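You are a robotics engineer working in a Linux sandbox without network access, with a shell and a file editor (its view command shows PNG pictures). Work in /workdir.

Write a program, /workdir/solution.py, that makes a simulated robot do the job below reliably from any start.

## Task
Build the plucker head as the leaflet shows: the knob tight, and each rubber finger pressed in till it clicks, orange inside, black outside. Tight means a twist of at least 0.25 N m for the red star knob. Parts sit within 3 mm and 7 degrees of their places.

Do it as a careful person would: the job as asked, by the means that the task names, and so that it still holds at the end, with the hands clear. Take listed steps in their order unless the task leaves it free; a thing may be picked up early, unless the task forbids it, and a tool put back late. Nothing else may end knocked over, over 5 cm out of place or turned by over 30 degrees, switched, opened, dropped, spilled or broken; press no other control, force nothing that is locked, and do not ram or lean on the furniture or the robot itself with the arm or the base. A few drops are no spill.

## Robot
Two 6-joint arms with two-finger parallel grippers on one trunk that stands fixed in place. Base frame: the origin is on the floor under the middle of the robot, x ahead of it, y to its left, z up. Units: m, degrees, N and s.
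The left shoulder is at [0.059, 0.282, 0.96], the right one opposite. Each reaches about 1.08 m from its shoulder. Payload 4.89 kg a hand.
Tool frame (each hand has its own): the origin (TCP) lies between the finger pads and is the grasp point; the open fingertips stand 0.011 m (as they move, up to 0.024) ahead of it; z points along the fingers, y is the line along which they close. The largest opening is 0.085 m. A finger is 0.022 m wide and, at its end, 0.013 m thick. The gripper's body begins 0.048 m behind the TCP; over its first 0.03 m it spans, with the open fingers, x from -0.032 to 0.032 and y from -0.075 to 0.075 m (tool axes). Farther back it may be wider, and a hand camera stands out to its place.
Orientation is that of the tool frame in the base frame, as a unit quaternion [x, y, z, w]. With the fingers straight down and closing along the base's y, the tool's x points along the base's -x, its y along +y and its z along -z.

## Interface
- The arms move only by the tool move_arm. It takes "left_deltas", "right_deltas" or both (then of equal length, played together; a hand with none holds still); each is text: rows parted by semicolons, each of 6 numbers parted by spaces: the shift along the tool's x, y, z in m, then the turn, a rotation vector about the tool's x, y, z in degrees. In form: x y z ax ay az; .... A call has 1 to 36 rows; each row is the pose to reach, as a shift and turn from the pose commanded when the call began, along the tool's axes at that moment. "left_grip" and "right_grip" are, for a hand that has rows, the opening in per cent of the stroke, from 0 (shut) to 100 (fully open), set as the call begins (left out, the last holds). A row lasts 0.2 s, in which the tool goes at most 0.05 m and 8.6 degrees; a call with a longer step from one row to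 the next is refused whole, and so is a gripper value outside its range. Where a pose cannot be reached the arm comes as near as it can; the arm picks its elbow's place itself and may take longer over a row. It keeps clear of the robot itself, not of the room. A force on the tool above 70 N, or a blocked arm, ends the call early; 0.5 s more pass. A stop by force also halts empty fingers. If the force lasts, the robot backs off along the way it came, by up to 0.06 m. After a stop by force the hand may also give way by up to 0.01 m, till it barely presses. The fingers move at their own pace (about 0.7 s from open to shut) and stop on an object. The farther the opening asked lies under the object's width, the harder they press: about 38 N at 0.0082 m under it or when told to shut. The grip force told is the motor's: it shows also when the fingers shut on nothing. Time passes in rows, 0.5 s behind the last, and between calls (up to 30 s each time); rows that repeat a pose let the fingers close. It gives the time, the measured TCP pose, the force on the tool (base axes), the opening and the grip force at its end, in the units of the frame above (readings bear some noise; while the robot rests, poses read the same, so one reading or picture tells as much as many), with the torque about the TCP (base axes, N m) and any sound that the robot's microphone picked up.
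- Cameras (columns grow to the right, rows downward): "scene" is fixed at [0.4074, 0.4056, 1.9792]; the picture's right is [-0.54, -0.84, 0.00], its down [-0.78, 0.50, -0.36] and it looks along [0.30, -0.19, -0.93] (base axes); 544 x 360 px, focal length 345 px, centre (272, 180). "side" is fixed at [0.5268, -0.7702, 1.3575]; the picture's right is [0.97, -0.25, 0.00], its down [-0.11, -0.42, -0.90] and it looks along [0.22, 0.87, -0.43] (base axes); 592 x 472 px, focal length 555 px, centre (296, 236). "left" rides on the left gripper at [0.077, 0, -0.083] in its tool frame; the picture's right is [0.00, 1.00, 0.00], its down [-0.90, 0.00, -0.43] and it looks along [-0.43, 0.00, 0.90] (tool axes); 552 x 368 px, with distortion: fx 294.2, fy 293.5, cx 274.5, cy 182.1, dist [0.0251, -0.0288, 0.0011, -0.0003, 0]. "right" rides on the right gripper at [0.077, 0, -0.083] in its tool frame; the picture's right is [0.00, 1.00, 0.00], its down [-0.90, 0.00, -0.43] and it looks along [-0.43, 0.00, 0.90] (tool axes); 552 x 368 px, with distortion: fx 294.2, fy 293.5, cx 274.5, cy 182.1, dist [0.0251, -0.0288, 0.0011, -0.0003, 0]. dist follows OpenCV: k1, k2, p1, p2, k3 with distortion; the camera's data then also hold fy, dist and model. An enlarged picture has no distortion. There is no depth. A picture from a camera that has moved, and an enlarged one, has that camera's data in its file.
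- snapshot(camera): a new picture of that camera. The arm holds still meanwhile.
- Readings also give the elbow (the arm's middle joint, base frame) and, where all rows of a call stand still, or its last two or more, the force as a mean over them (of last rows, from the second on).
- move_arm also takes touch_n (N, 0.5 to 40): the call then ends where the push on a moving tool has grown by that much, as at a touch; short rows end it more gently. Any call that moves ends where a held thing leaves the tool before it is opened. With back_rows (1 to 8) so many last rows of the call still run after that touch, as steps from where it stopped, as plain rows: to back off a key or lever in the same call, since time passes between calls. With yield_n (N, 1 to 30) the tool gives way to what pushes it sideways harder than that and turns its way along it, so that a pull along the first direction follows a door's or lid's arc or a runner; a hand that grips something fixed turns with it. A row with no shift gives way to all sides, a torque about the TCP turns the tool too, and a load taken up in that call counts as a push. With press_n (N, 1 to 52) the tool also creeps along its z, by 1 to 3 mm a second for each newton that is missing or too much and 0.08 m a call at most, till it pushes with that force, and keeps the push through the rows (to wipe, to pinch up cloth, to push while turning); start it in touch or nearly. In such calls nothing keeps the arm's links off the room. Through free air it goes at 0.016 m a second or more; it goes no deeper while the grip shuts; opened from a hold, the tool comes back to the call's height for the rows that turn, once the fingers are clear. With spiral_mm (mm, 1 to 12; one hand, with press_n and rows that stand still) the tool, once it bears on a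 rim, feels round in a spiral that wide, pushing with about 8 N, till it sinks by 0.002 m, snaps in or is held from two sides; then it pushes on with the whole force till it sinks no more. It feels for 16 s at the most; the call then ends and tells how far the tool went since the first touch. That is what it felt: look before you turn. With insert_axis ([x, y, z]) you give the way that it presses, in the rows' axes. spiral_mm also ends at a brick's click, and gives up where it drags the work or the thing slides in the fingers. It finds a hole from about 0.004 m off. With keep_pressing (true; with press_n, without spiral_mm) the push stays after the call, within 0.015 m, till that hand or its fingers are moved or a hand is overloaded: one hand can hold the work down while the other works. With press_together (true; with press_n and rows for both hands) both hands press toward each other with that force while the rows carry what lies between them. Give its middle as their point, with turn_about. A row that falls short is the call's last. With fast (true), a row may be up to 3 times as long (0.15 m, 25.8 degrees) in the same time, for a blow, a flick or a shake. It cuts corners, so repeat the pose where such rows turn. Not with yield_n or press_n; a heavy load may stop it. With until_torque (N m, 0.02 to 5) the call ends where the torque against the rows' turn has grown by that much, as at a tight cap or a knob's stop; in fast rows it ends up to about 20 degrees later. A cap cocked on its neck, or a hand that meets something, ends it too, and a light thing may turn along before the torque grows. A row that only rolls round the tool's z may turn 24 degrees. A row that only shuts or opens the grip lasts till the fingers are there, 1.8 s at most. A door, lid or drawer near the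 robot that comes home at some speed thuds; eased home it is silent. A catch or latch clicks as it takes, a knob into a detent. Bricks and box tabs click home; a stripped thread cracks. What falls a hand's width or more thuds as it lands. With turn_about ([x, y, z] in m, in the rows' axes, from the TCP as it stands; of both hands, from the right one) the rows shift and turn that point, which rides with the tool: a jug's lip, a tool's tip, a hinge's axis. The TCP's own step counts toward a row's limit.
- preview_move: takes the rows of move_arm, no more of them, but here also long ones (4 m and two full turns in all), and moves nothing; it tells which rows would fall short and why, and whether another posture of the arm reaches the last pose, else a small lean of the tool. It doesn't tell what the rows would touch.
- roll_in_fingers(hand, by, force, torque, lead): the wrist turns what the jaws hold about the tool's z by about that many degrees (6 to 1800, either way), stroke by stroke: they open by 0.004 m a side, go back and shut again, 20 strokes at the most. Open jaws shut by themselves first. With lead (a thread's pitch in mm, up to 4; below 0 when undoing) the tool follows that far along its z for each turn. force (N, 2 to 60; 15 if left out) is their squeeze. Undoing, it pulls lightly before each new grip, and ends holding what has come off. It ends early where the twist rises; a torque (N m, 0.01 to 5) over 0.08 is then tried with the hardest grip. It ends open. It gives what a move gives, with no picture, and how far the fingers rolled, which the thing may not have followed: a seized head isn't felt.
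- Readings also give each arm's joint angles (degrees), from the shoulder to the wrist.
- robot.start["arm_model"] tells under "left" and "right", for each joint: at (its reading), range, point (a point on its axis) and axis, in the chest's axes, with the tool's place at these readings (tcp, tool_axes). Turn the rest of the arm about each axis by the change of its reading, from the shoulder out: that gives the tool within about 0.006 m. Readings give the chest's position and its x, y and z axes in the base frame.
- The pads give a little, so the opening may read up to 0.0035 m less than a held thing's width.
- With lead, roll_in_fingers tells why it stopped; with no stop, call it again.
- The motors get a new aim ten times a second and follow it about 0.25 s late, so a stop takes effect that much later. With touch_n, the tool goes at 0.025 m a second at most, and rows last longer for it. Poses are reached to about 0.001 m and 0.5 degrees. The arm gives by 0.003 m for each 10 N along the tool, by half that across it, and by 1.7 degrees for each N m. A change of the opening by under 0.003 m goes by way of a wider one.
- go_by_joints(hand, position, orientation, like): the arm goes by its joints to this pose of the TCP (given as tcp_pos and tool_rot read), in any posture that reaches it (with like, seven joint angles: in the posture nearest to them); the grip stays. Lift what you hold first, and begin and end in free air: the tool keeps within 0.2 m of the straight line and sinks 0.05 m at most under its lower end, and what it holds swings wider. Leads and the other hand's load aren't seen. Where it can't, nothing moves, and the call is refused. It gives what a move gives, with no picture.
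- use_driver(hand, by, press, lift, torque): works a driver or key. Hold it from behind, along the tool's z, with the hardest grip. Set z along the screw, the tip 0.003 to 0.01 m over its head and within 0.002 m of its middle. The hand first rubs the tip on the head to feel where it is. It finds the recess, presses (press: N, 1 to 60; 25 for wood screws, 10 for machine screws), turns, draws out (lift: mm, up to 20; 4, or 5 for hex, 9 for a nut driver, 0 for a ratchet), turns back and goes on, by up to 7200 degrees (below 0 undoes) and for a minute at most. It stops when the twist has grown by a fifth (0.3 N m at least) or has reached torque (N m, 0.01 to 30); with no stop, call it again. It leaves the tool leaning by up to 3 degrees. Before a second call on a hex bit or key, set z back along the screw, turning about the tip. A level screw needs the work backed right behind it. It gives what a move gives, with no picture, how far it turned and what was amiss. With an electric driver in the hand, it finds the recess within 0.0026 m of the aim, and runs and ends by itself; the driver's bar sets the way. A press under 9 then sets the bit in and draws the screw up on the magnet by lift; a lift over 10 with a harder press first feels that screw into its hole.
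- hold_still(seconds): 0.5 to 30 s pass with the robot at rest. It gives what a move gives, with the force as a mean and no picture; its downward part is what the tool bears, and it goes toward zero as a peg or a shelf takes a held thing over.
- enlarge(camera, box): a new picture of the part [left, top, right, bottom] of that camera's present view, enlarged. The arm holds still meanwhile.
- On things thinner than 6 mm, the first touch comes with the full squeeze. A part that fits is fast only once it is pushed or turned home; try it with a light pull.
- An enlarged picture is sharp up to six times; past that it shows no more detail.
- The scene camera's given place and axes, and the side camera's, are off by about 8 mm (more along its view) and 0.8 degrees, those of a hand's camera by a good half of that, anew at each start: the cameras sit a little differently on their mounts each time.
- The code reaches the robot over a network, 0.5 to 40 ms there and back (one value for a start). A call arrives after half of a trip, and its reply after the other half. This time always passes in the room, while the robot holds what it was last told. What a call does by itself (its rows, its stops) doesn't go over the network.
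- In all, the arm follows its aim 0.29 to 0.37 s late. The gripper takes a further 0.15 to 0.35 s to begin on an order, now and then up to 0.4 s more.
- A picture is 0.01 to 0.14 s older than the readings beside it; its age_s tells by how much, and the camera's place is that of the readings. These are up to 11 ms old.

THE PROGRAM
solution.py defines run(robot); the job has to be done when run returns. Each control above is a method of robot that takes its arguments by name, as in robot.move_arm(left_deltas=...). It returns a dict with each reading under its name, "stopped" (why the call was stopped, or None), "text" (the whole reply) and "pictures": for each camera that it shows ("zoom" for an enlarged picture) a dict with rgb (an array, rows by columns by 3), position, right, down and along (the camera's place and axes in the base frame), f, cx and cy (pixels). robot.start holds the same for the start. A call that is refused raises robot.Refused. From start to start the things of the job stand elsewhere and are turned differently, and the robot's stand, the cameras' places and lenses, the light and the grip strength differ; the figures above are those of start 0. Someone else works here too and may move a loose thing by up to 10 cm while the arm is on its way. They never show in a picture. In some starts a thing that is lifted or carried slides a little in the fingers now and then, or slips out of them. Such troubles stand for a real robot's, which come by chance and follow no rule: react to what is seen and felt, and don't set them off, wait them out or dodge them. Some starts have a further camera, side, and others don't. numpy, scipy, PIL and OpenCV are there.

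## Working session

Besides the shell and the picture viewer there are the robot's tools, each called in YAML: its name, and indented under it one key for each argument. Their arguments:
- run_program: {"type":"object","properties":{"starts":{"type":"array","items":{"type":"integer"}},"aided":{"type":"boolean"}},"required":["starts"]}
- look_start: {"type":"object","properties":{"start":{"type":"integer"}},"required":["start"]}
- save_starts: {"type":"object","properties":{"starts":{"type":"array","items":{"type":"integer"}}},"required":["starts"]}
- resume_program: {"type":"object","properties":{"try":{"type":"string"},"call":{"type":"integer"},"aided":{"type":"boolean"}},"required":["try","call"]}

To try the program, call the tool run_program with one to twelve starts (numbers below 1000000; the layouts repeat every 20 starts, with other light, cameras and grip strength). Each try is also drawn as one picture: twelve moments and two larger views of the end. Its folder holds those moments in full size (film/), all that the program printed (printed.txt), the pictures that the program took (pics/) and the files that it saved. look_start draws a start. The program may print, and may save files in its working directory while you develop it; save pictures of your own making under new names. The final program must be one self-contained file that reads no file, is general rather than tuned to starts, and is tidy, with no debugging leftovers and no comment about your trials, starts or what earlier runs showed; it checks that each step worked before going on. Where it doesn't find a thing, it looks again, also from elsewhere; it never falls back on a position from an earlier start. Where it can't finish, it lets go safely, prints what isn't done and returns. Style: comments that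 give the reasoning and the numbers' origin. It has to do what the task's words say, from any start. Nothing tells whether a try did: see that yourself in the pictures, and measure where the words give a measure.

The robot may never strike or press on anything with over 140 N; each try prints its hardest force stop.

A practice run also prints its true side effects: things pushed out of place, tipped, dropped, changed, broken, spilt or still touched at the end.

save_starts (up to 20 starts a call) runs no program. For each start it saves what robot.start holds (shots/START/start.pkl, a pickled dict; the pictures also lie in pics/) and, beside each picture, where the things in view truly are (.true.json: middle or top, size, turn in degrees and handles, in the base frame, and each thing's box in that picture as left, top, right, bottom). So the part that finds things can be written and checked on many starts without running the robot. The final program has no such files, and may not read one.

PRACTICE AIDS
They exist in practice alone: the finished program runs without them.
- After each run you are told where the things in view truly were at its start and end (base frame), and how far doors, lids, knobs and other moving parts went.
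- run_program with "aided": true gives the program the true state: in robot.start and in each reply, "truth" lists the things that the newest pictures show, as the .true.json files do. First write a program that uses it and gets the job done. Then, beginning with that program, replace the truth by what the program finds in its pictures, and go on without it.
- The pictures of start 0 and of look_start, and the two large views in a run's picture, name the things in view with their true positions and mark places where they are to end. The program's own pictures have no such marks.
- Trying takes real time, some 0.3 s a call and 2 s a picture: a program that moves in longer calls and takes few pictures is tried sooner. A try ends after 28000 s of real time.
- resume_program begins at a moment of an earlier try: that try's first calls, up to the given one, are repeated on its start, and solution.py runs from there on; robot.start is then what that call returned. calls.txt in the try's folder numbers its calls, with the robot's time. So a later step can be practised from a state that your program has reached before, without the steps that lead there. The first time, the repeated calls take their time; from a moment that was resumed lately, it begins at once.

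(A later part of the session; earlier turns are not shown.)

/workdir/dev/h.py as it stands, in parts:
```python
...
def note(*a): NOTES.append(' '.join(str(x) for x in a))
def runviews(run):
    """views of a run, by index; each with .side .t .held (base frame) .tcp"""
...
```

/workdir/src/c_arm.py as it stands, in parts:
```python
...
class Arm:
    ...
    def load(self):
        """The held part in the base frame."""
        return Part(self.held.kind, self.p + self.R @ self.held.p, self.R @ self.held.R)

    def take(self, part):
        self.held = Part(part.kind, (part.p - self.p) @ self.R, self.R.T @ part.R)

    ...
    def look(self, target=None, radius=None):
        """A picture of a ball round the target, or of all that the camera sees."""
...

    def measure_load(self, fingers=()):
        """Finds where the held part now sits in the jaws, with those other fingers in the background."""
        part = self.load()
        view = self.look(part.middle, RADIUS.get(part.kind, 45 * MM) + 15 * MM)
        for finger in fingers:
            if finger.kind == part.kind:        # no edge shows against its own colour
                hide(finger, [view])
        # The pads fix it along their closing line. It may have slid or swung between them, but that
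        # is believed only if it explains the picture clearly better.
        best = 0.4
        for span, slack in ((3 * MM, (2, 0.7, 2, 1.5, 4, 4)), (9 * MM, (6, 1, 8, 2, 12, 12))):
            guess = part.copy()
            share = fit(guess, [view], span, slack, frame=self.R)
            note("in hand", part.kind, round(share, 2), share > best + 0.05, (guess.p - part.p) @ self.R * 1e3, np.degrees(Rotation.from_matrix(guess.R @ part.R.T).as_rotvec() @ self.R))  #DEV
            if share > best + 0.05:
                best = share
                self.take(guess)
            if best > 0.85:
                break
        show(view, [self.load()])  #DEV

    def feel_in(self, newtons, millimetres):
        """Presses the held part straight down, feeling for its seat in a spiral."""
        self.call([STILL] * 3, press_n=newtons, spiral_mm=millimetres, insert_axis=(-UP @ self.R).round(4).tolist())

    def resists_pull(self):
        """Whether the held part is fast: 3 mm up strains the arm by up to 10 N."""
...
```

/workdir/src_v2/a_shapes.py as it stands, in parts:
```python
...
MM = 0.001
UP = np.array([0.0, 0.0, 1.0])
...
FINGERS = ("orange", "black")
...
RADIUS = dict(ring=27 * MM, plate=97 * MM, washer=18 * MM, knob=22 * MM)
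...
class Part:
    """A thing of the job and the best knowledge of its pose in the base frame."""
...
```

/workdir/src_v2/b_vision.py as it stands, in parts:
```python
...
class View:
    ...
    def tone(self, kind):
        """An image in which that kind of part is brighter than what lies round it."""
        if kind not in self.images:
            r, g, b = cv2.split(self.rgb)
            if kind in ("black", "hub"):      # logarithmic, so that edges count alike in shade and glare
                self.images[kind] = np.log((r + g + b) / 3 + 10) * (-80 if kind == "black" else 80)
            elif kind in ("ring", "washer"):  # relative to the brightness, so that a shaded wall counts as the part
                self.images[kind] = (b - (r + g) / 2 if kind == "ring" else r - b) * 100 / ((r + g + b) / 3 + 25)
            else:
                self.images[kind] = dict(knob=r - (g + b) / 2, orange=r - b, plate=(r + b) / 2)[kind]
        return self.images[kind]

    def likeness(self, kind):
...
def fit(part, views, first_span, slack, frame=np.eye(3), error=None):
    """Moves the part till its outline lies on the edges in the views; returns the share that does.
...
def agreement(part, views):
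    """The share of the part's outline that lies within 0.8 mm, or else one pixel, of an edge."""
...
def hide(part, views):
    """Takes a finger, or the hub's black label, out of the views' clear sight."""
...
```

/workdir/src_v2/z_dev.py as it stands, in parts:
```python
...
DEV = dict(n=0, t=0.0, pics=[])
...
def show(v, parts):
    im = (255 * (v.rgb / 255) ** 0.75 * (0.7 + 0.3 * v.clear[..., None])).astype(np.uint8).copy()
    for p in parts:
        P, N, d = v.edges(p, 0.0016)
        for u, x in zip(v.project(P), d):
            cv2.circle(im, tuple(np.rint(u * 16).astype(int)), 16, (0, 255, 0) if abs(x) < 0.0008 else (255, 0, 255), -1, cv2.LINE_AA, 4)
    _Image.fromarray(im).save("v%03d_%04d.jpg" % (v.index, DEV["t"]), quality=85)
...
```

View /workdir/pics/a.png

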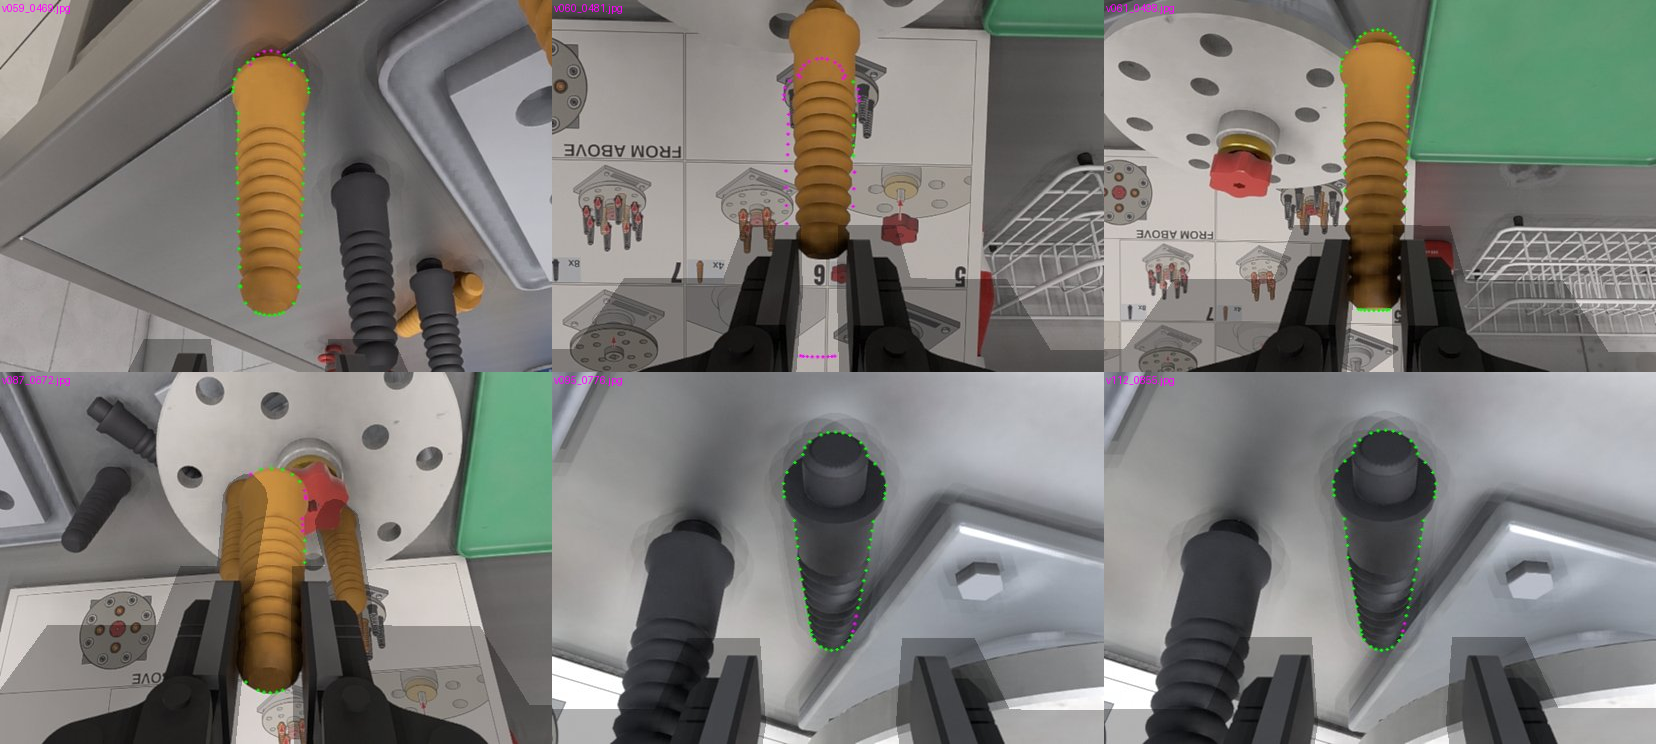

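View /workdir/pics/b.png

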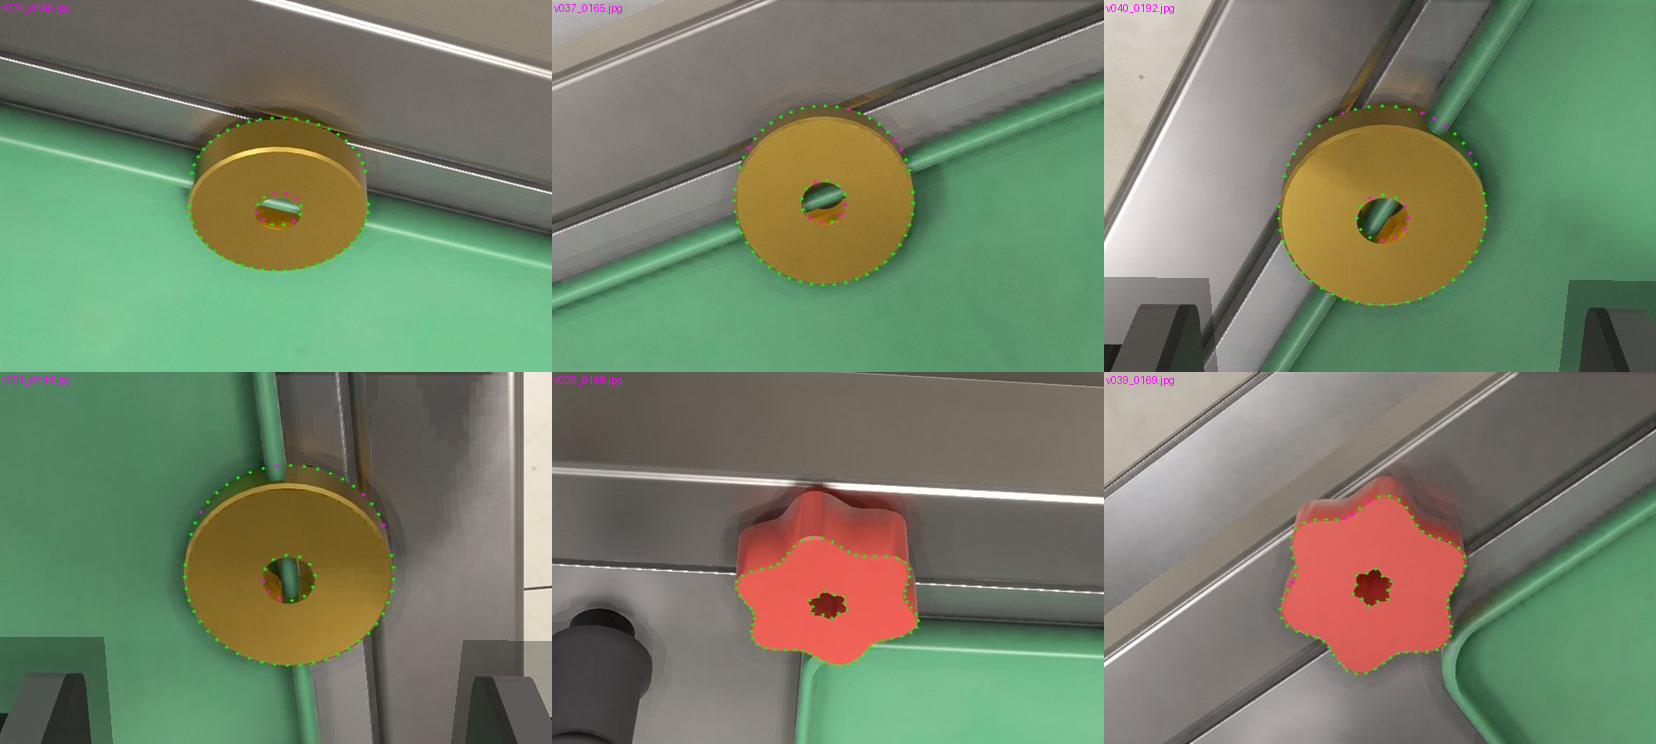

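```bash
cd /workdir && grep -n -E " (195\.8|197\.2|198\.5|248\.2|250\.0|251\.4) s" runs/019_start59/calls.txt; for r in 016_start41 017_start51 019_start56 019_start44 015_start41 019_start77; do echo $r; grep -A8 "last look left knob" runs/$r/log.txt | cut -c1-150 | head -9; done; python3 - <<'E'
import json,glob
for f in sorted(glob.glob('/workdir/shots/19/pics/*.true.json'))[:4]:
    for t in json.load(open(f))['things']:
        if 'finger' not in t['name'] or 'plate' in t['name']: print(f[-22:],t)
E
```

```text
135:135 195.8 s move_arm
136:136 197.2 s move_arm
137:137 198.5 s move_arm
167:167 248.2 s move_arm
168:168 250.0 s move_arm
169:169 251.4 s move_arm
016_start41
 140.2 last look left knob [652.5 228.3 842.7] tilt 14.7 yaw 20.6 0.86 [-0.26  0.02 -0.  ] cost 0.10
 141.3    . l n=2  p=[652.7 220.1 922.7] F=[-0.9 -0.4  0.3] T=[0.03, -0.02, 0.01] o=58.5  
 144.2    . l n=8 {'touch_n': 6} p=[650.2 219.8 870.5] F=[0.1 0.7 0.4] T=[-0.03, -0.01, 0.01] o=58.5  
 146.2    . l n=1 {'left_grip': 0.0} p=[650.1 219.7 870.6] F=[0.1 0.  0.2] T=[-0.02, -0.01, -0.01] o=40.5  
 147.6    . l n=4  p=[650.5 220.8 888.5] F=[-0.3 -0.   0.1] T=[-0.03, -0.01, -0.04] o=40.5  
 147.6 delivery left knob [729.8  72.6 934.9] tilt 0.1 yaw -93.0 cost 0.00 spin 22
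 149.0    . l n=4  p=[649.2 221.4 993.8] F=[0.5 0.4 0.7] T=[-0.04, 0.0, -0.02] o=40.5  
 150.7    . l n=5  p=[730.8  74.6 993.5] F=[-0.6  0.7  0.2] T=[0.01, 0.03, 0.04] o=40.5  
 150.7 in hand knob [0.83] [ 0.   -0.48  0.24] [ 0.15 -1.33  0.49]
017_start51
 166.7 last look left knob [685.  350.2 842.7] tilt 13.8 yaw 14.1 0.84 [-0.05  0.01  0.2 ] cost 0.10
 167.9    . l n=2  p=[677.7 350.2 915.3] F=[ 0.3  0.9 -1. ] T=[0.01, -0.04, -0.03] o=58.3  
 170.6    . l n=7 {'touch_n': 6} p=[679.1 349.5 869.9] F=[ 0.  -0.6 -0.2] T=[-0.03, -0.02, -0.01] o=58.3  
 172.1    . l n=1 {'left_grip': 0.0} p=[679.1 349.5 869.9] F=[-0.1  0.2 -0.1] T=[-0.02, -0.01, -0.02] o=40.5  
 173.6    . l n=4  p=[678.6 349.3 887.7] F=[ 0.1 -0.3  0. ] T=[0.0, 0.0, 0.0] o=40.5  
 173.6 delivery left knob [839.  137.4 934.7] tilt 0.1 yaw 82.2 cost 0.00 spin 23
 175.1    . l n=4  p=[678.1 348.3 994.3] F=[0.  0.5 0.4] T=[-0.01, 0.03, -0.07] o=40.5  
 177.4    . l n=8  p=[840.2 138.9 989.1] F=[-0.6 -0.4 -0.8] T=[-0.04, 0.02, 0.02] o=40.5  
 177.4 in hand knob [0.75] [-0.4  -0.13  0.29] [ 0.21 -0.03 -0.2 ]
019_start56
 166.6 last look left knob [734.9 275.4 843.3] tilt 14.0 yaw -1.4 0.92 [-0.08 -0.02 -0.06] cost 0.20
 167.8    . l n=2  p=[727.2 275.6 916. ] F=[ 0.8  0.  -0.4] T=[-0.01, -0.02, 0.0] o=58.4  
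 170.4    . l n=7 {'touch_n': 6} p=[729.3 275.6 871.8] F=[-0.1  0.2 -0.1] T=[0.0, -0.04, -0.01] o=58.0  
 172.5    . l n=1 {'left_grip': 0.0} p=[729.3 275.6 871.9] F=[-0.2 -0.1  0.1] T=[-0.03, -0.01, 0.0] o=41.8  
 174.0    . l n=4  p=[729.5 276.6 888.7] F=[ 0.1 -0.2 -0.2] T=[0.0, -0.02, 0.0] o=41.8  
 174.0 delivery left knob [840.3 113.8 935.3] tilt 0.0 yaw -103.8 cost 0.00 spin 22
 175.4    . l n=4  p=[727.  275.4 996.6] F=[-0.5 -0.1  0. ] T=[0.02, 0.05, 0.0] o=41.8  
 177.5    . l n=6  p=[841.2 113.4 989.1] F=[ 0.5  0.7 -0.1] T=[0.01, 0.01, -0.03] o=41.8  
 177.5 in hand knob 0.83 True [-0.37 -0.92  0.16] [ 0.56  0.18 -0.41]
019_start44
 182.8 last look left knob [667.3 481.1 845. ] tilt 4.3 yaw 5.3 0.91 [ 0.4   0.13 -0.17] cost 0.40
 183.9    . l n=2  p=[670.2 479.9 917.3] F=[ 0.4  0.2 -0.9] T=[0.01, -0.01, -0.01] o=58.0  
 184.9    . l n=2  p=[670.  480.8 916.2] F=[ 0.4 -0.2 -0.7] T=[0.0, -0.02, -0.01] o=58.0  
 187.4    . l n=7 {'touch_n': 6} p=[669.3 479.8 873.7] F=[0.  0.1 0.1] T=[-0.01, 0.0, -0.03] o=58.0  
 189.4    . l n=1 {'left_grip': 0.0} p=[669.3 480.2 874.2] F=[-0.2  0.   1.7] T=[0.0, -0.01, 0.03] o=41.9  
 190.8    . l n=4  p=[669.1 480.  891.6] F=[-0.1  0.2 -0. ] T=[-0.01, -0.02, 0.02] o=41.9  
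 190.8 delivery left knob [757.3 171.6 934.8] tilt 0.1 yaw 97.1 cost 0.00 spin 23
 192.3    . l n=4  p=[668.7 479.7 995.4] F=[1.7 0.4 0.1] T=[-0.01, 0.01, 0.0] o=41.9  
 194.7    . l n=9  p=[756.4 171.  991.1] F=[-0.2 -0.3 -0.5] T=[0.0, -0.01, 0.0] o=41.9  
015_start41
019_start77
 154.4 last look left knob [766.2 411.8 844.5] tilt 4.1 yaw 15.7 0.86 [-0.18 -0.45 -0.58] cost 3.80
 155.6    . l n=2  p=[768.1 411.  920.8] F=[ 0.1 -0.7 -0.2] T=[-0.02, 0.02, -0.02] o=58.5  
 156.7    . l n=2  p=[766.8 410.2 920.6] F=[ 0.  -1.1  0.1] T=[-0.01, -0.02, 0.0] o=58.5  
 159.4    . l n=7 {'touch_n': 6} p=[767.2 410.1 873. ] F=[ 0.  -0.5  0.8] T=[0.03, 0.05, -0.02] o=58.5  
 161.4    . l n=1 {'left_grip': 0.0} p=[767.  410.1 873.4] F=[0. 0. 0.] T=[-0.02, -0.01, -0.02] o=41.2  
 162.8    . l n=4  p=[767.3 409.8 891.3] F=[-0.1 -0.1 -0.1] T=[0.03, 0.01, -0.03] o=41.2  
 162.8 delivery left knob [905.1 213.7 934.8] tilt 0.1 yaw 109.9 cost 0.00 spin 23
 164.4    . l n=4  p=[767.4 409.8 992.1] F=[-0.5  0.3 -0.1] T=[0.01, 0.01, 0.02] o=41.2  
 166.9    . l n=9  p=[902.6 215.2 993. ] F=[ 0.7 -0.3 -0.4] T=[0.02, -0.02, 0.0] o=41.2  
ics/000_left.true.json {'name': 'plucker hub', 'centre': [0.747, 0.02, 0.891], 'size': [0.16, 0.16, 0.102], 'yaw': -90.0, 'tilt': 0, 'foot_top_z': [0.84, 0.941], 'box': [169, 220, 255, 299]}
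ics/000_left.true.json {'name': 'blue seal ring', 'centre': [0.704, 0.521, 0.846], 'size': [0.054, 0.054, 0.012], 'yaw': -148.0, 'tilt': 0, 'foot_top_z': [0.84, 0.852], 'box': [470, 225, 505, 253]}
ics/000_left.true.json {'name': 'white finger plate', 'centre': [0.832, 0.325, 0.859], 'size': [0.194, 0.194, 0.03], 'yaw': -70.0, 'tilt': 0, 'foot_top_z': [0.844, 0.874], 'box': [320, 252, 415, 329]}
ics/000_left.true.json {'name': 'brass washer', 'centre': [0.648, 0.341, 0.849], 'size': [0.036, 0.036, 0.009], 'yaw': -150.0, 'tilt': 0, 'foot_top_z': [0.845, 0.854], 'box': [382, 203, 405, 224]}
ics/000_left.true.json {'name': 'red star knob', 'centre': [0.63, 0.193, 0.853], 'size': [0.042, 0.042, 0.021], 'yaw': 70.0, 'tilt': 13, 'foot_top_z': [0.837, 0.869], 'box': [296, 193, 321, 219]}
cs/000_right.true.json {'name': 'plucker hub', 'centre': [0.747, 0.02, 0.891], 'size': [0.16, 0.16, 0.102], 'yaw': -90.0, 'tilt': 0, 'foot_top_z': [0.84, 0.941], 'box': [460, 155, 558, 244]}
cs/000_right.true.json {'name': 'blue seal ring', 'centre': [0.704, 0.521, 0.846], 'size': [0.054, 0.054, 0.012], 'yaw': -148.0, 'tilt': 0, 'foot_top_z': [0.84, 0.852]}
cs/000_right.true.json {'name': 'white finger plate', 'centre': [0.832, 0.325, 0.859], 'size': [0.194, 0.194, 0.03], 'yaw': -70.0, 'tilt': 0, 'foot_top_z': [0.844, 0.874]}
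cs/000_right.true.json {'name': 'brass washer', 'centre': [0.648, 0.341, 0.849], 'size': [0.036, 0.036, 0.009], 'yaw': -150.0, 'tilt': 0, 'foot_top_z': [0.845, 0.854]}
cs/000_right.true.json {'name': 'red star knob', 'centre': [0.63, 0.193, 0.853], 'size': [0.042, 0.042, 0.021], 'yaw': 70.0, 'tilt': 13, 'foot_top_z': [0.837, 0.869]}
cs/000_scene.true.json {'name': 'plucker hub', 'centre': [0.747, 0.02, 0.891], 'size': [0.16, 0.16, 0.102], 'yaw': -90.0, 'tilt': 0, 'foot_top_z': [0.84, 0.941], 'box': [230, 147, 314, 227]}
cs/000_scene.true.json {'name': 'blue seal ring', 'centre': [0.704, 0.521, 0.846], 'size': [0.054, 0.054, 0.012], 'yaw': -148.0, 'tilt': 0, 'foot_top_z': [0.84, 0.852], 'box': [73, 126, 95, 147]}
cs/000_scene.true.json {'name': 'white finger plate', 'centre': [0.832, 0.325, 0.859], 'size': [0.194, 0.194, 0.03], 'yaw': -70.0, 'tilt': 0, 'foot_top_z': [0.844, 0.874], 'box': [135, 82, 211, 153]}
cs/000_scene.true.json {'name': 'brass washer', 'centre': [0.648, 0.341, 0.849], 'size': [0.036, 0.036, 0.009], 'yaw': -150.0, 'tilt': 0, 'foot_top_z': [0.845, 0.854], 'box': [130, 172, 145, 186]}
cs/000_scene.true.json {'name': 'red star knob', 'centre': [0.63, 0.193, 0.853], 'size': [0.042, 0.042, 0.021], 'yaw': 70.0, 'tilt': 13, 'foot_top_z': [0.837, 0.869], 'box': [179, 197, 197, 214]}
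ics/000_side.true.json {'name': 'plucker hub', 'centre': [0.747, 0.02, 0.891], 'size': [0.16, 0.16, 0.102], 'yaw': -90.0, 'tilt': 0, 'foot_top_z': [0.84, 0.941], 'box': [282, 208, 390, 281]}
ics/000_side.true.json {'name': 'blue seal ring', 'centre': [0.704, 0.521, 0.846], 'size': [0.054, 0.054, 0.012], 'yaw': -148.0, 'tilt': 0, 'foot_top_z': [0.84, 0.852], 'box': [165, 397, 211, 435]}
ics/000_side.true.json {'name': 'white finger plate', 'centre': [0.832, 0.325, 0.859], 'size': [0.194, 0.194, 0.03], 'yaw': -70.0, 'tilt': 0, 'foot_top_z': [0.844, 0.874], 'box': [142, 280, 266, 350]}
ics/000_side.true.json {'name': 'brass washer', 'centre': [0.648, 0.341, 0.849], 'size': [0.036, 0.036, 0.009], 'yaw': -150.0, 'tilt': 0, 'foot_top_z': [0.845, 0.854], 'box': [288, 341, 314, 361]}
ics/000_side.true.json {'name': 'red star knob', 'centre': [0.63, 0.193, 0.853], 'size': [0.042, 0.042, 0.021], 'yaw': 70.0, 'tilt': 13, 'foot_top_z': [0.837, 0.869], 'box': [343, 293, 370, 316]}
```

```bash
cd /workdir && mkdir -p exp && cat > exp/base.py <<'E'
import numpy as np
from scipy.spatial.transform import Rotation
np.set_printoptions(precision=2,suppress=True,linewidth=200)
class H:
    def __init__(s,robot,side='left'):
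        s.r,s.side=robot,side;s.read(robot.start)
    def read(s,r,tag=''):
        s.rep=r;s.p=np.array(r[s.side+'_tcp_pos']);s.R=Rotation.from_quat(r[s.side+'_tool_rot']).as_matrix()
        s.F=np.array(r.get(s.side+'_mean force',r[s.side+'_wrist_force']))
        ex=[l for l in r['text'].split('\n') if l and not l.startswith(('left_','right_','time_s','chest ','pictures')) and 'joints allow' not in l]
        print(tag,np.round(s.p*1e3,1),'F',s.F,'T',r[s.side+'_torque'],'o',r[s.side+'_opening'],ex or '')
    def go(s,d=(0,0,0),rot=(0,0,0),n=2,tag='',still=2,**k):
        d=np.array(d)*1e-3@s.R;rot=np.array(rot,float)@s.R
        rows=[np.r_[d,rot]*min(1,(i+1)/n) for i in range(n+still)]
        s.read(s.r.move_arm(**{s.side+'_deltas':'; '.join(' '.join('%.5f'%v for v in r) for r in rows)},**k),tag)
E
cat exp/base.py > solution.py; cat >> solution.py <<'E'
def run(robot):
    h=H(robot);print(h.R)
    h.go((0,0,3),tag='up3')
    about=((np.array([0.6506,0.3434,0.849])-h.p)@h.R).tolist()
    for k in range(6):
        h.go(rot=(0,4,0),tag='tilt',turn_about=about)
    robot.snapshot(camera='left')
    h.go((0,0,10),tag='up10')
    h.go(rot=(0,-24,0),n=4,tag='back',turn_about=about)
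    h.go((0,0,10),tag='up10')
    robot.snapshot(camera='left')
E
```

```text
(no output)
```

resume_program:
  try: "019_start59"
  call: 168

```text
start 59: the program ran to its end; ended at 262 s after 12 calls; force stops 0; side effects: none; picture: runs/020_start59/film.png
truly, at the start (base frame, m): plucker hub middle [0.747, 0.02, 0.891], turned -90.0 degrees; blue seal ring middle [0.704, 0.521, 0.846], turned -148.0 degrees; white finger plate middle [0.832, 0.325, 0.859], turned -70.0 degrees; brass washer middle [0.648, 0.341, 0.849], turned -150.0 degrees; red star knob middle [0.63, 0.193, 0.853], turned 70.0 degrees; black rubber finger middle [0.751, -0.118, 0.888], turned 155.0 degrees; black rubber finger middle [0.624, -0.231, 0.888], turned 53.0 degrees; black rubber finger middle [0.625, -0.334, 0.888], turned -1.0 degrees; black rubber finger middle [0.67, -0.09, 0.888], turned 101.0 degrees; black rubber finger middle [0.825, -0.36, 0.894], turned 139.0 degrees; black rubber finger middle [0.816, -0.092, 0.888], turned 99.0 degrees; black rubber finger middle [0.857, 0.013, 0.888], turned 93.0 degrees; black rubber finger middle [0.824, -0.3, 0.894], turned -90.0 degrees; orange rubber finger middle [0.642, -0.158, 0.888], turned -80.0 degrees; orange rubber finger middle [0.634, -0.035, 0.888], turned 104.0 degrees; orange rubber finger middle [0.845, -0.476, 0.888], turned -43.0 degrees
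truly, at the end (base frame, m): plucker hub middle [0.747, 0.02, 0.891], turned -90.0 degrees; blue seal ring middle [0.747, 0.021, 0.882], turned 169.0 degrees; white finger plate middle [0.747, 0.02, 0.904], turned -91.0 degrees; brass washer middle [0.648, 0.341, 0.849], turned -150.0 degrees; red star knob middle [0.63, 0.193, 0.853], turned 70.0 degrees; black rubber finger middle [0.751, -0.118, 0.888], turned 155.0 degrees; black rubber finger middle [0.624, -0.231, 0.888], turned 53.0 degrees; black rubber finger middle [0.625, -0.334, 0.888], turned -1.0 degrees; black rubber finger middle [0.67, -0.09, 0.888], turned 101.0 degrees; black rubber finger middle [0.825, -0.36, 0.894], turned 139.0 degrees; black rubber finger middle [0.816, -0.092, 0.888], turned 99.0 degrees; black rubber finger middle [0.659, 0.14, 0.889], turned 100.0 degrees; black rubber finger middle [0.824, -0.3, 0.894], turned -90.0 degrees; orange rubber finger middle [0.642, -0.158, 0.888], turned -80.0 degrees; orange rubber finger middle [0.634, -0.035, 0.888], turned 104.0 degrees; orange rubber finger middle [0.845, -0.476, 0.888], turned -43.0 degrees
 [650.3 343.5 894. ] F [-0.09 -0.1  -0.14] T [-0.01, 0.01, 0.01] o 0.0 
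[[-0.13 -0.99  0.03]
 [-0.99  0.13  0.01]
 [-0.02 -0.02 -1.  ]]
up3 [650.  343.5 897.3] F [0.06 0.03 0.29] T [-0.01, 0.0, -0.01] o 0.0 
tilt [653.  343.4 896.7] F [ 0.3  -0.36 -0.17] T [0.01, 0.04, 0.04] o 0.0 
tilt [656.6 343.1 896.6] F [ 0.04 -0.09 -0.29] T [-0.02, 0.0, 0.06] o 0.0 
tilt [659.8 343.1 895.7] F [-0.13  0.03  0.36] T [0.02, 0.02, -0.05] o 0.0 
tilt [662.5 343.3 895.8] F [-0.09  0.09  0.08] T [0.01, 0.04, 0.0] o 0.0 
tilt [666.5 343.6 894.2] F [-0.33  0.17 -0.1 ] T [0.02, 0.02, -0.03] o 0.0 
tilt [669.1 343.7 892.4] F [-0.25  0.06  0.15] T [-0.02, -0.02, 0.01] o 0.0 
up10 [669.2 343.5 902.6] F [ 0.01  0.07 -0.06] T [-0.02, 0.02, 0.03] o 0.0 
back [649.2 343.4 906.9] F [ 0.23  0.01 -0.04] T [0.01, 0.04, -0.01] o 0.0 
up10 [649.5 343.3 916.8] F [ 0.13 -0.01  0.23] T [0.01, 0.02, 0.01] o 0.0
```

```bash
cd /workdir && cat >> exp/base.py <<'E'
    def to(s,p,R=None,tag='',**k):
        for _ in range(2):
            rot=np.zeros(3) if R is None else Rotation.from_matrix(R@s.R.T).as_rotvec(degrees=True)
            d=np.array(p,float)-s.p*1e3
            s.go(d,rot,n=int(max(np.linalg.norm(d)/30,np.linalg.norm(rot)/8))+1,tag=tag,still=1,**k)
def down(yaw): return Rotation.from_euler('z',yaw,degrees=True).as_matrix()@np.diag([-1.,1,-1])
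E
cat exp/base.py > solution.py; cat >> solution.py <<'E'
def run(robot):
    h=H(robot)
    h.to((648,341,900),down(90),left_grip=60)
    h.to((648,341,869.3),down(90));h.go(tag='shut',still=6,left_grip=0)
    h.go((0,0,3),tag='up3')
    about=((np.array([0.648,0.341,0.849])-h.p)@h.R).tolist()
    for k in range(6):
        h.go(rot=(0,4,0),tag='tilt',turn_about=about)
    robot.snapshot(camera='left')
    h.go((0,0,10),tag='up10')
    h.go(rot=(0,-24,0),n=4,tag='back',turn_about=about)
    h.go((0,0,10),tag='up10')
    robot.snapshot(camera='left')
E
```

```text
(no output)
```

resume_program:
  try: "019_start59"
  call: 168

```text
start 59: the program ran to its end; ended at 269 s after 17 calls; force stops 0; side effects: plucker knob on the floor; picture: runs/021_start59/film.png
truly, at the start (base frame, m): plucker hub middle [0.747, 0.02, 0.891], turned -90.0 degrees; blue seal ring middle [0.704, 0.521, 0.846], turned -148.0 degrees; white finger plate middle [0.832, 0.325, 0.859], turned -70.0 degrees; brass washer middle [0.648, 0.341, 0.849], turned -150.0 degrees; red star knob middle [0.63, 0.193, 0.853], turned 70.0 degrees; black rubber finger middle [0.751, -0.118, 0.888], turned 155.0 degrees; black rubber finger middle [0.624, -0.231, 0.888], turned 53.0 degrees; black rubber finger middle [0.625, -0.334, 0.888], turned -1.0 degrees; black rubber finger middle [0.67, -0.09, 0.888], turned 101.0 degrees; black rubber finger middle [0.825, -0.36, 0.894], turned 139.0 degrees; black rubber finger middle [0.816, -0.092, 0.888], turned 99.0 degrees; black rubber finger middle [0.857, 0.013, 0.888], turned 93.0 degrees; black rubber finger middle [0.824, -0.3, 0.894], turned -90.0 degrees; orange rubber finger middle [0.642, -0.158, 0.888],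 turned -80.0 degrees; orange rubber finger middle [0.634, -0.035, 0.888], turned 104.0 degrees; orange rubber finger middle [0.845, -0.476, 0.888], turned -43.0 degrees
truly, at the end (base frame, m): plucker hub middle [0.747, 0.02, 0.891], turned -90.0 degrees; white finger plate middle [0.747, 0.02, 0.904], turned -91.0 degrees; brass washer middle [0.632, 0.341, 0.849], turned -149.0 degrees; red star knob middle [1.38, 0.197, 0.01], turned 141.0 degrees; black rubber finger middle [0.751, -0.118, 0.888], turned 155.0 degrees; black rubber finger middle [0.624, -0.231, 0.888], turned 53.0 degrees; black rubber finger middle [0.625, -0.334, 0.888], turned -1.0 degrees; black rubber finger middle [0.67, -0.09, 0.888], turned 101.0 degrees; black rubber finger middle [0.825, -0.36, 0.894], turned 139.0 degrees; black rubber finger middle [0.816, -0.092, 0.888], turned 99.0 degrees; black rubber finger middle [0.659, 0.14, 0.889], turned 100.0 degrees; black rubber finger middle [0.824, -0.3, 0.894], turned -90.0 degrees; orange rubber finger middle [0.642, -0.158, 0.888], turned -80.0 degrees; orange rubber finger middle [0.634, -0.035, 0.888], turned 104.0 degrees; orange rubber finger middle [0.845, -0.476, 0.888], turned -43.0 degrees; orange rubber finger middle [0.734, -0.435, 0.888], turned 141.0 degrees
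 [650.3 343.5 894. ] F [-0.09 -0.1  -0.14] T [-0.01, 0.01, 0.01] o 0.0 
 [647.5 340.7 899.7] F [0.2 0.1 0.7] T [-0.01, 0.0, -0.01] o 0.0512 
 [647.5 340.8 899.6] F [-0.2 -0.6  0.1] T [0.0, 0.01, -0.01] o 0.0512 
 [648.4 341.1 869.4] F [ 0.4  0.7 -0.2] T [0.04, 0.02, 0.0] o 0.0512 
 [648.5 340.9 869.5] F [-0.4 -0.1  1.4] T [0.02, 0.02, 0.0] o 0.0512 
shut [648.2 340.9 869.5] F [0.11 0.08 0.31] T [-0.01, 0.01, -0.02] o 0.036 
up3 [647.9 340.9 871.2] F [ 0.16  0.09 -3.23] T [0.01, 0.11, 0.0] o 0.036 
tilt [649.8 341.  872.5] F [ 1.24 -0.47 -1.28] T [0.01, -0.49, 0.01] o 0.036 
tilt [651.1 340.9 872.4] F [-0.46  0.08 -0.89] T [-0.01, -0.52, 0.01] o 0.0363 
tilt [653.6 340.8 877.6] F [-2.24 -0.03 13.14] T [-0.01, 0.02, -0.03] o 0.0 ['heard: thud', 'stopped in row 4 (left hand): the held thing left the tool; the commanded pose is now the measured one']
tilt [655.  340.7 877. ] F [0.56 0.37 2.79] T [-0.01, 0.0, 0.04] o 0.0 ['heard: thud, thud']
tilt [656.8 340.8 876.7] F [0.13 0.67 3.53] T [0.02, 0.01, 0.01] o 0.0 
tilt [657.5 340.8 876.2] F [0.35 0.03 3.11] T [-0.01, -0.02, 0.0] o 0.0 
up10 [657.4 340.7 885.3] F [-0.12  0.1   0.2 ] T [-0.04, 0.0, 0.04] o 0.0 
back [648.7 340.7 887.8] F [ 0.27  0.08 -0.07] T [0.0, -0.01, -0.03] o 0.0 
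up10 [648.6 340.7 897.7] F [0.   0.28 0.04] T [0.03, 0.0, 0.04] o 0.0
```

```bash
cd /workdir && cat exp/base.py > solution.py; cat >> solution.py <<'E'
def run(robot):
    h=H(robot)
    h.to((648,341,900),down(90),left_grip=60)
    h.to((648,341,869.3),down(90));h.go(tag='shut',still=6,left_grip=0)
    h.go((0,0,2),tag='up2')
    robot.snapshot(camera='scene')
    for a in (3,3,-6,-3,-3,6,6,-12,6):
        h.go(rot=(0,0,a),tag='twist %d'%a)
    robot.snapshot(camera='scene')
    h.go((0,0,4),tag='up4')
    robot.snapshot(camera='left')
E
```

```text
(no output)
```

resume_program:
  try: "019_start59"
  call: 168

```text
start 59: the program ran to its end; ended at 270 s after 19 calls; force stops 0; side effects: plucker washer is still touched; picture: runs/022_start59/film.png
truly, at the start (base frame, m): plucker hub middle [0.747, 0.02, 0.891], turned -90.0 degrees; blue seal ring middle [0.704, 0.521, 0.846], turned -148.0 degrees; white finger plate middle [0.832, 0.325, 0.859], turned -70.0 degrees; brass washer middle [0.648, 0.341, 0.849], turned -150.0 degrees; red star knob middle [0.63, 0.193, 0.853], turned 70.0 degrees; black rubber finger middle [0.751, -0.118, 0.888], turned 155.0 degrees; black rubber finger middle [0.624, -0.231, 0.888], turned 53.0 degrees; black rubber finger middle [0.625, -0.334, 0.888], turned -1.0 degrees; black rubber finger middle [0.67, -0.09, 0.888], turned 101.0 degrees; black rubber finger middle [0.825, -0.36, 0.894], turned 139.0 degrees; black rubber finger middle [0.816, -0.092, 0.888], turned 99.0 degrees; black rubber finger middle [0.857, 0.013, 0.888], turned 93.0 degrees; black rubber finger middle [0.824, -0.3, 0.894], turned -90.0 degrees; orange rubber finger middle [0.642, -0.158, 0.888], turned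 -80.0 degrees; orange rubber finger middle [0.634, -0.035, 0.888], turned 104.0 degrees; orange rubber finger middle [0.845, -0.476, 0.888], turned -43.0 degrees
truly, at the end (base frame, m): plucker hub middle [0.747, 0.02, 0.891], turned -90.0 degrees; white finger plate middle [0.747, 0.02, 0.904], turned -91.0 degrees; brass washer middle [0.648, 0.341, 0.855], turned -150.0 degrees; red star knob middle [0.611, 0.194, 0.85], turned 70.0 degrees; black rubber finger middle [0.751, -0.118, 0.888], turned 155.0 degrees; black rubber finger middle [0.624, -0.231, 0.888], turned 53.0 degrees; black rubber finger middle [0.625, -0.334, 0.888], turned -1.0 degrees; black rubber finger middle [0.67, -0.09, 0.888], turned 101.0 degrees; black rubber finger middle [0.825, -0.36, 0.894], turned 139.0 degrees; black rubber finger middle [0.816, -0.092, 0.888], turned 99.0 degrees; black rubber finger middle [0.659, 0.14, 0.889], turned 100.0 degrees; black rubber finger middle [0.824, -0.3, 0.894], turned -90.0 degrees; orange rubber finger middle [0.642, -0.158, 0.888], turned -80.0 degrees; orange rubber finger middle [0.634, -0.035, 0.888], turned 104.0 degrees; orange rubber finger middle [0.845, -0.476, 0.888], turned -43.0 degrees; orange rubber finger middle [0.734, -0.435, 0.888], turned 141.0 degrees
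 [650.3 343.5 894. ] F [-0.09 -0.1  -0.14] T [-0.01, 0.01, 0.01] o 0.0 
 [647.4 340.4 900.1] F [0.2 0.1 0.7] T [-0.01, 0.0, -0.01] o 0.0512 
 [648.4 341.4 900. ] F [-0.7 -0.2  0.3] T [-0.02, 0.02, 0.04] o 0.0512 
 [647.1 341.5 868.7] F [ 0.9  0.6 -0.1] T [-0.02, -0.01, -0.01] o 0.0512 
 [648.1 340.5 868.8] F [0.4 0.2 0.2] T [0.02, 0.0, 0.0] o 0.0512 
shut [648.2 340.6 869. ] F [ 0.11 -0.12  0.22] T [0.0, -0.01, 0.02] o 0.0362 
up2 [648.7 340.6 870.6] F [ 0.27  0.02 -3.32] T [-0.04, 0.1, -0.01] o 0.0362 
twist 3 [648.5 340.2 870.5] F [ 0.13 -0.5  -3.42] T [0.02, 0.04, -0.16] o 0.0362 
twist 3 [648.1 340.1 870.2] F [-0.05 -0.33 -3.25] T [0.02, 0.08, -0.07] o 0.0362 
twist -6 [648.5 340.6 870.3] F [ 0.31  0.15 -2.99] T [-0.01, 0.13, 0.09] o 0.0362 
twist -3 [648.7 340.8 870.5] F [ 0.21  0.39 -3.17] T [0.02, 0.01, 0.14] o 0.0362 
twist -3 [648.9 340.2 870.6] F [ 0.33  0.36 -2.62] T [0.01, 0.02, 0.12] o 0.0362 
twist 6 [648.6 340.1 870.7] F [ 0.2  -0.41 -2.99] T [0.02, 0.03, -0.09] o 0.0362 
twist 6 [648.6 340.3 870.8] F [ 0.26 -0.37 -2.76] T [0.0, 0.04, -0.04] o 0.0362 
twist -12 [648.6 340.6 870.9] F [ 0.15  0.46 -2.91] T [-0.02, 0.04, 0.18] o 0.0362 
twist 6 [648.5 340.3 870.8] F [-0.28 -0.24 -3.16] T [-0.03, 0.16, -0.05] o 0.0362 
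up4 [647.8 340.  874.5] F [-0.22 -0.12 -3.9 ] T [0.04, 0.35, -0.02] o 0.0362
```

```bash
cd /workdir && cat exp/base.py > solution.py; cat >> solution.py <<'E'
def run(robot):
    h=H(robot);r=H(robot,'right')
    h.to((648,341,900),down(90),left_grip=60)
    h.to((648,341,869.3),down(90));h.go(tag='shut',still=6,left_grip=0)
    R=down(45)@Rotation.from_euler('y',0,degrees=True).as_matrix()
    R=Rotation.from_rotvec(np.radians(20)*np.array([1,0,0])).as_matrix()@down(90)
    print(R)
    r.to((740,100,1100),R,right_grip=0)
    r.to((740,215,1000),R)
    r.to((740,215,875),R)
    r.go(tag='press',press_n=40,keep_pressing=True,insert_axis=(np.array([0,0,-1.])@r.R).tolist())
    robot.snapshot(camera='scene')
    for k in range(8):
        h.go((0,0,2),tag='up2')
    robot.snapshot(camera='left')
E
```

```text
(no output)
```

resume_program:
  try: "019_start59"
  call: 168

```text
start 59: the program ran to its end; ended at 280 s after 22 calls; force stops 0; side effects: plucker left is still touched; plucker washer is still touched; picture: runs/023_start59/film.png
truly, at the start (base frame, m): plucker hub middle [0.747, 0.02, 0.891], turned -90.0 degrees; blue seal ring middle [0.704, 0.521, 0.846], turned -148.0 degrees; white finger plate middle [0.832, 0.325, 0.859], turned -70.0 degrees; brass washer middle [0.648, 0.341, 0.849], turned -150.0 degrees; red star knob middle [0.63, 0.193, 0.853], turned 70.0 degrees; black rubber finger middle [0.751, -0.118, 0.888], turned 155.0 degrees; black rubber finger middle [0.624, -0.231, 0.888], turned 53.0 degrees; black rubber finger middle [0.625, -0.334, 0.888], turned -1.0 degrees; black rubber finger middle [0.67, -0.09, 0.888], turned 101.0 degrees; black rubber finger middle [0.825, -0.36, 0.894],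 turned 139.0 degrees; black rubber finger middle [0.816, -0.092, 0.888], turned 99.0 degrees; black rubber finger middle [0.857, 0.013, 0.888], turned 93.0 degrees; black rubber finger middle [0.824, -0.3, 0.894], turned -90.0 degrees; orange rubber finger middle [0.642, -0.158, 0.888], turned -80.0 degrees; orange rubber finger middle [0.634, -0.035, 0.888], turned 104.0 degrees; orange rubber finger middle [0.845, -0.476, 0.888], turned -43.0 degrees
truly, at the end (base frame, m): plucker hub middle [0.747, 0.02, 0.891], turned -90.0 degrees; white finger plate middle [0.747, 0.02, 0.904], turned -91.0 degrees; brass washer middle [0.648, 0.34, 0.861], turned -150.0 degrees; red star knob middle [0.63, 0.192, 0.853], turned 71.0 degrees; black rubber finger middle [0.751, -0.118, 0.888], turned 155.0 degrees; black rubber finger middle [0.624, -0.231, 0.888], turned 53.0 degrees; black rubber finger middle [0.625, -0.334, 0.888], turned -1.0 degrees; black rubber finger middle [0.67, -0.09, 0.888], turned 101.0 degrees; black rubber finger middle [0.825, -0.36, 0.894], turned 139.0 degrees; black rubber finger middle [0.816, -0.092, 0.888], turned 99.0 degrees; black rubber finger middle [0.659, 0.14, 0.889], turned 100.0 degrees; black rubber finger middle [0.824, -0.3, 0.894], turned -90.0 degrees; orange rubber finger middle [0.642, -0.158, 0.888], turned -80.0 degrees; orange rubber finger middle [0.634, -0.035, 0.888], turned 104.0 degrees; orange rubber finger middle [0.845, -0.476, 0.888], turned -43.0 degrees; orange rubber finger middle [0.734, -0.435, 0.888], turned 141.0 degrees
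 [650.3 343.5 894. ] F [-0.09 -0.1  -0.14] T [-0.01, 0.01, 0.01] o 0.0 
 [ 450.2 -550.  1150.3] F [-0.05 -0.1  -0.15] T [0.03, -0.01, -0.01] o 0.0851 
 [647.5 340.7 899.7] F [0.2 0.1 0.7] T [-0.01, 0.0, -0.01] o 0.0512 
 [647.5 340.8 899.6] F [-0.2 -0.6  0.1] T [0.0, 0.01, -0.01] o 0.0512 
 [648.3 341.  869.1] F [ 0.4  0.7 -0.2] T [0.04, 0.02, 0.0] o 0.0512 
 [648.4 340.9 869.2] F [-0.4 -0.1  1.4] T [0.02, 0.02, 0.0] o 0.0512 
shut [648.4 340.8 870. ] F [ 0.2  -0.1   0.02] T [0.0, -0.02, 0.02] o 0.0362 
[[-0.   -1.    0.  ]
 [-0.94  0.    0.34]
 [-0.34  0.   -0.94]]
 [ 739.7  100.2 1100.5] F [0.1 0.2 0.9] T [0.01, -0.03, -0.04] o 0.0001 
 [ 739.4  100.1 1099.4] F [0.1 0.  0.1] T [-0.01, 0.03, 0.0] o 0.0001 
 [ 739.1  214.6 1000.1] F [0.1 0.5 0.1] T [-0.03, 0.03, 0.0] o 0.0001 
 [ 740.9  214.9 1000.5] F [0.1 0.5 0.1] T [0.0, 0.0, 0.02] o 0.0001 
 [741.1 214.2 874.6] F [-0.4 -0.4  0.4] T [0.03, -0.01, -0.02] o 0.0001 
 [740.  215.1 874.5] F [ 0.1 -0.2  0. ] T [0.04, -0.04, 0.02] o 0.0001 
press [740.2 215.  869.8] F [-2.5  -1.88 17.59] T [-0.13, 0.2, -0.02] o 0.0001 
up2 [648.3 340.8 869.9] F [ 5.05  0.48 -5.01] T [0.02, -0.08, -0.01] o 0.0362 
up2 [648.4 340.7 870.3] F [ 5.66  0.69 -8.98] T [0.07, -0.1, 0.03] o 0.0362 
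up2 [648.3 340.8 871.9] F [  5.63   0.28 -10.1 ] T [0.05, -0.07, 0.01] o 0.0362 
up2 [648.2 340.6 874.6] F [  5.38   0.3  -10.75] T [0.02, -0.07, 0.04] o 0.0362 
up2 [648.1 340.4 876.3] F [  5.51   0.37 -10.68] T [0.05, -0.09, 0.03] o 0.0362 
up2 [648.  340.1 878.2] F [  6.33  -2.43 -11.64] T [0.0, -0.12, 0.04] o 0.0362 
up2 [648.3 340.1 880.6] F [  6.43  -2.11 -11.26] T [-0.02, -0.11, -0.02] o 0.0362 
up2 [648.3 339.8 881.8] F [  6.5   -2.15 -11.59] T [0.0, -0.09, -0.01] o 0.0362
```

```bash
cd /workdir && python3 - <<'E'
def sub(path, old, new, count=1):
    s=open(path).read()
    assert s.count(old)==1, (s.count(old),old)
    open(path,'w').write(s.replace(old,new))
B='src/b_vision.py';C='src/c_arm.py';D='src/d_job.py'
sub(B,'''            else:
                self.images[kind] = dict(knob=r - (g + b) / 2, orange=r - b, plate=(r + b) / 2)[kind]
''','''            elif kind == "orange":            # low on the green tray and on the red knob alike
                self.images[kind] = np.minimum(r - b, 1.7 * (g - b))
            else:
                self.images[kind] = r - (g + b) / 2 if kind == "knob" else (r + b) / 2
''')
s=open(C).read()
a=s.index('    def measure_load(self');b=s.index('    def feel_in(')
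s=s[:a]+'''    def measure_load(self, fingers=()):
        """Finds where the held part now sits in the jaws, with those other fingers in the background."""
        part = self.load()
        view = self.look(part.middle, RADIUS.get(part.kind, 55 * MM) + 15 * MM)
        for finger in fingers:
            if finger.kind == part.kind:        # no edge shows against its own colour
                hide(finger, [view])
        # The pads fix it along their closing line. It may have swung or slid down between them, but
        # that is believed only if it explains the picture clearly better.
        searches = [(0, 3 * MM, (2, 0.7, 2, 1.5, 4, 4))]
        for drop in (0, 8, 16, 24, 30) if part.kind in FINGERS else (0,):
            searches.append((drop * MM, 7 * MM, (6, 1, 8, 2, 12, 12)))
        best = max(agreement(part, [view]), 0.4)
        note("in hand", part.kind, "as is", round(agreement(part, [view]), 2), "opening", self.opening * 1e3)  #DEV
        for drop, span, slack in searches:
            if best > 0.85:
                break
            guess = Part(part.kind, part.p - drop * UP, part.R)
            share = fit(guess, [view], span, slack, frame=self.R)
            if share > best + 0.05 + drop / MM / 200:
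                note("     taken", drop * 1e3, round(share, 2), (guess.p - part.p) * 1e3, np.degrees(Rotation.from_matrix(guess.R @ part.R.T).as_rotvec() @ self.R))  #DEV
                best = share
                self.take(guess)
        show(view, [self.load()])  #DEV

'''+s[b:]
open(C,'w').write(s)
E
cat > dev/t11.py <<'E'
# in-hand fits offline on stored runs
import h,sys
from h import *
import re
for run in sys.argv[1:]:
    V=runviews(run);out=[]
    for k,l in enumerate(V.L):
        if l[6] and l[6][0] in FINGERS:
            v=V[k];part=v.held;a0=agreement(part,[v]);res=[]
            for drop,span,slack in [(0,3*MM,(2,0.7,2,1.5,4,4))]+[(d*MM,7*MM,(6,1,8,2,12,12)) for d in (0,8,16,24,30)]:
                g=Part(part.kind,part.p-drop*UP,part.R);sh=fit(g,[v],span,slack,frame=v.tool);res.append((sh,(g.p-part.p)*1e3))
            sh=np.array([r[0] for r in res]);b=(sh-np.array([0,.05,.09,.13,.17,.2])).argmax()
            if b>0 or sh[0]<0.7: print(run,k,'t%.0f'%v.t,part.kind,'o%.1f'%(v.opening*1e3),'%.2f'%a0,sh,b,res[b][1])
            out.append(sh[b])
    print(run,'median',np.median(out),len(out))
E
python3 dev/t11.py 019_start77 019_start44 019_start58 019_start56 019_start53 017_start47 017_start45
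```

```text
019_start77 60 t482 orange o15.4 0.13 [0.16 0.37 0.27 0.82 0.86 0.86] 4 [  0.68   0.85 -31.1 ]
019_start77 61 t498 orange o16.6 0.21 [0.35 0.6  0.87 0.87 0.73 0.62] 2 [ -2.06   1.06 -12.76]
019_start77 87 t672 orange o17.6 0.11 [0.57 0.79 0.78 0.78 0.32 0.5 ] 1 [ 1.31  1.21 -6.01]
019_start77 median 0.851063829787234 9
019_start44 60 t481 orange o18.4 0.44 [0.75 0.85 0.85 0.7  0.43 0.34] 1 [ 2.83  1.04 -3.35]
019_start44 median 0.8379594898724682 14
019_start58 79 t767 black o18.5 0.70 [0.67 0.67 0.7  0.66 0.62 0.33] 0 [ 0.34 -0.56 -0.26]
019_start58 median 0.8335526315789473 14
019_start56 62 t566 orange o18.3 0.55 [0.67 0.67 0.42 0.56 0.42 0.34] 0 [ 0.17  0.41 -0.39]
019_start56 median 0.8714622641509434 12
019_start53 median 0.8558441558441559 14
017_start47 97 t599 orange o17.6 0.49 [0.72 0.89 0.89 0.84 0.39 0.43] 1 [ 0.87  0.16 -4.73]
017_start47 100 t632 orange o17.6 0.39 [0.7  0.85 0.86 0.78 0.75 0.3 ] 1 [ 0.23 -0.5  -4.16]
017_start47 110 t698 black o18.5 0.47 [0.47 0.49 0.4  0.44 0.42 0.45] 0 [0.39 0.61 0.03]
017_start47 113 t740 black o18.6 0.58 [0.58 0.67 0.57 0.38 0.54 0.45] 1 [ 1.75 -3.33  1.6 ]
017_start47 116 t768 black o18.5 0.64 [0.61 0.62 0.62 0.31 0.37 0.24] 0 [-0.07 -0.45  0.08]
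017_start47 median 0.8333333333333334 28
017_start45 86 t620 black o18.4 0.48 [0.52 0.57 0.48 0.41 0.35 0.33] 1 [-0.66 -1.36  1.04]
017_start45 98 t734 black o17.9 0.58 [0.62 0.63 0.49 0.38 0.32 0.29] 0 [ 0.72 -0.71  0.32]
017_start45 101 t763 black o18.4 0.57 [0.57 0.59 0.59 0.34 0.35 0.37] 0 [-0.82  0.79  0.11]
017_start45 106 t813 black o17.9 0.19 [0.6  0.67 0.63 0.5  0.5  0.22] 1 [ 0.91 -0.62 -6.34]
017_start45 median 0.8486088379705401 26
```

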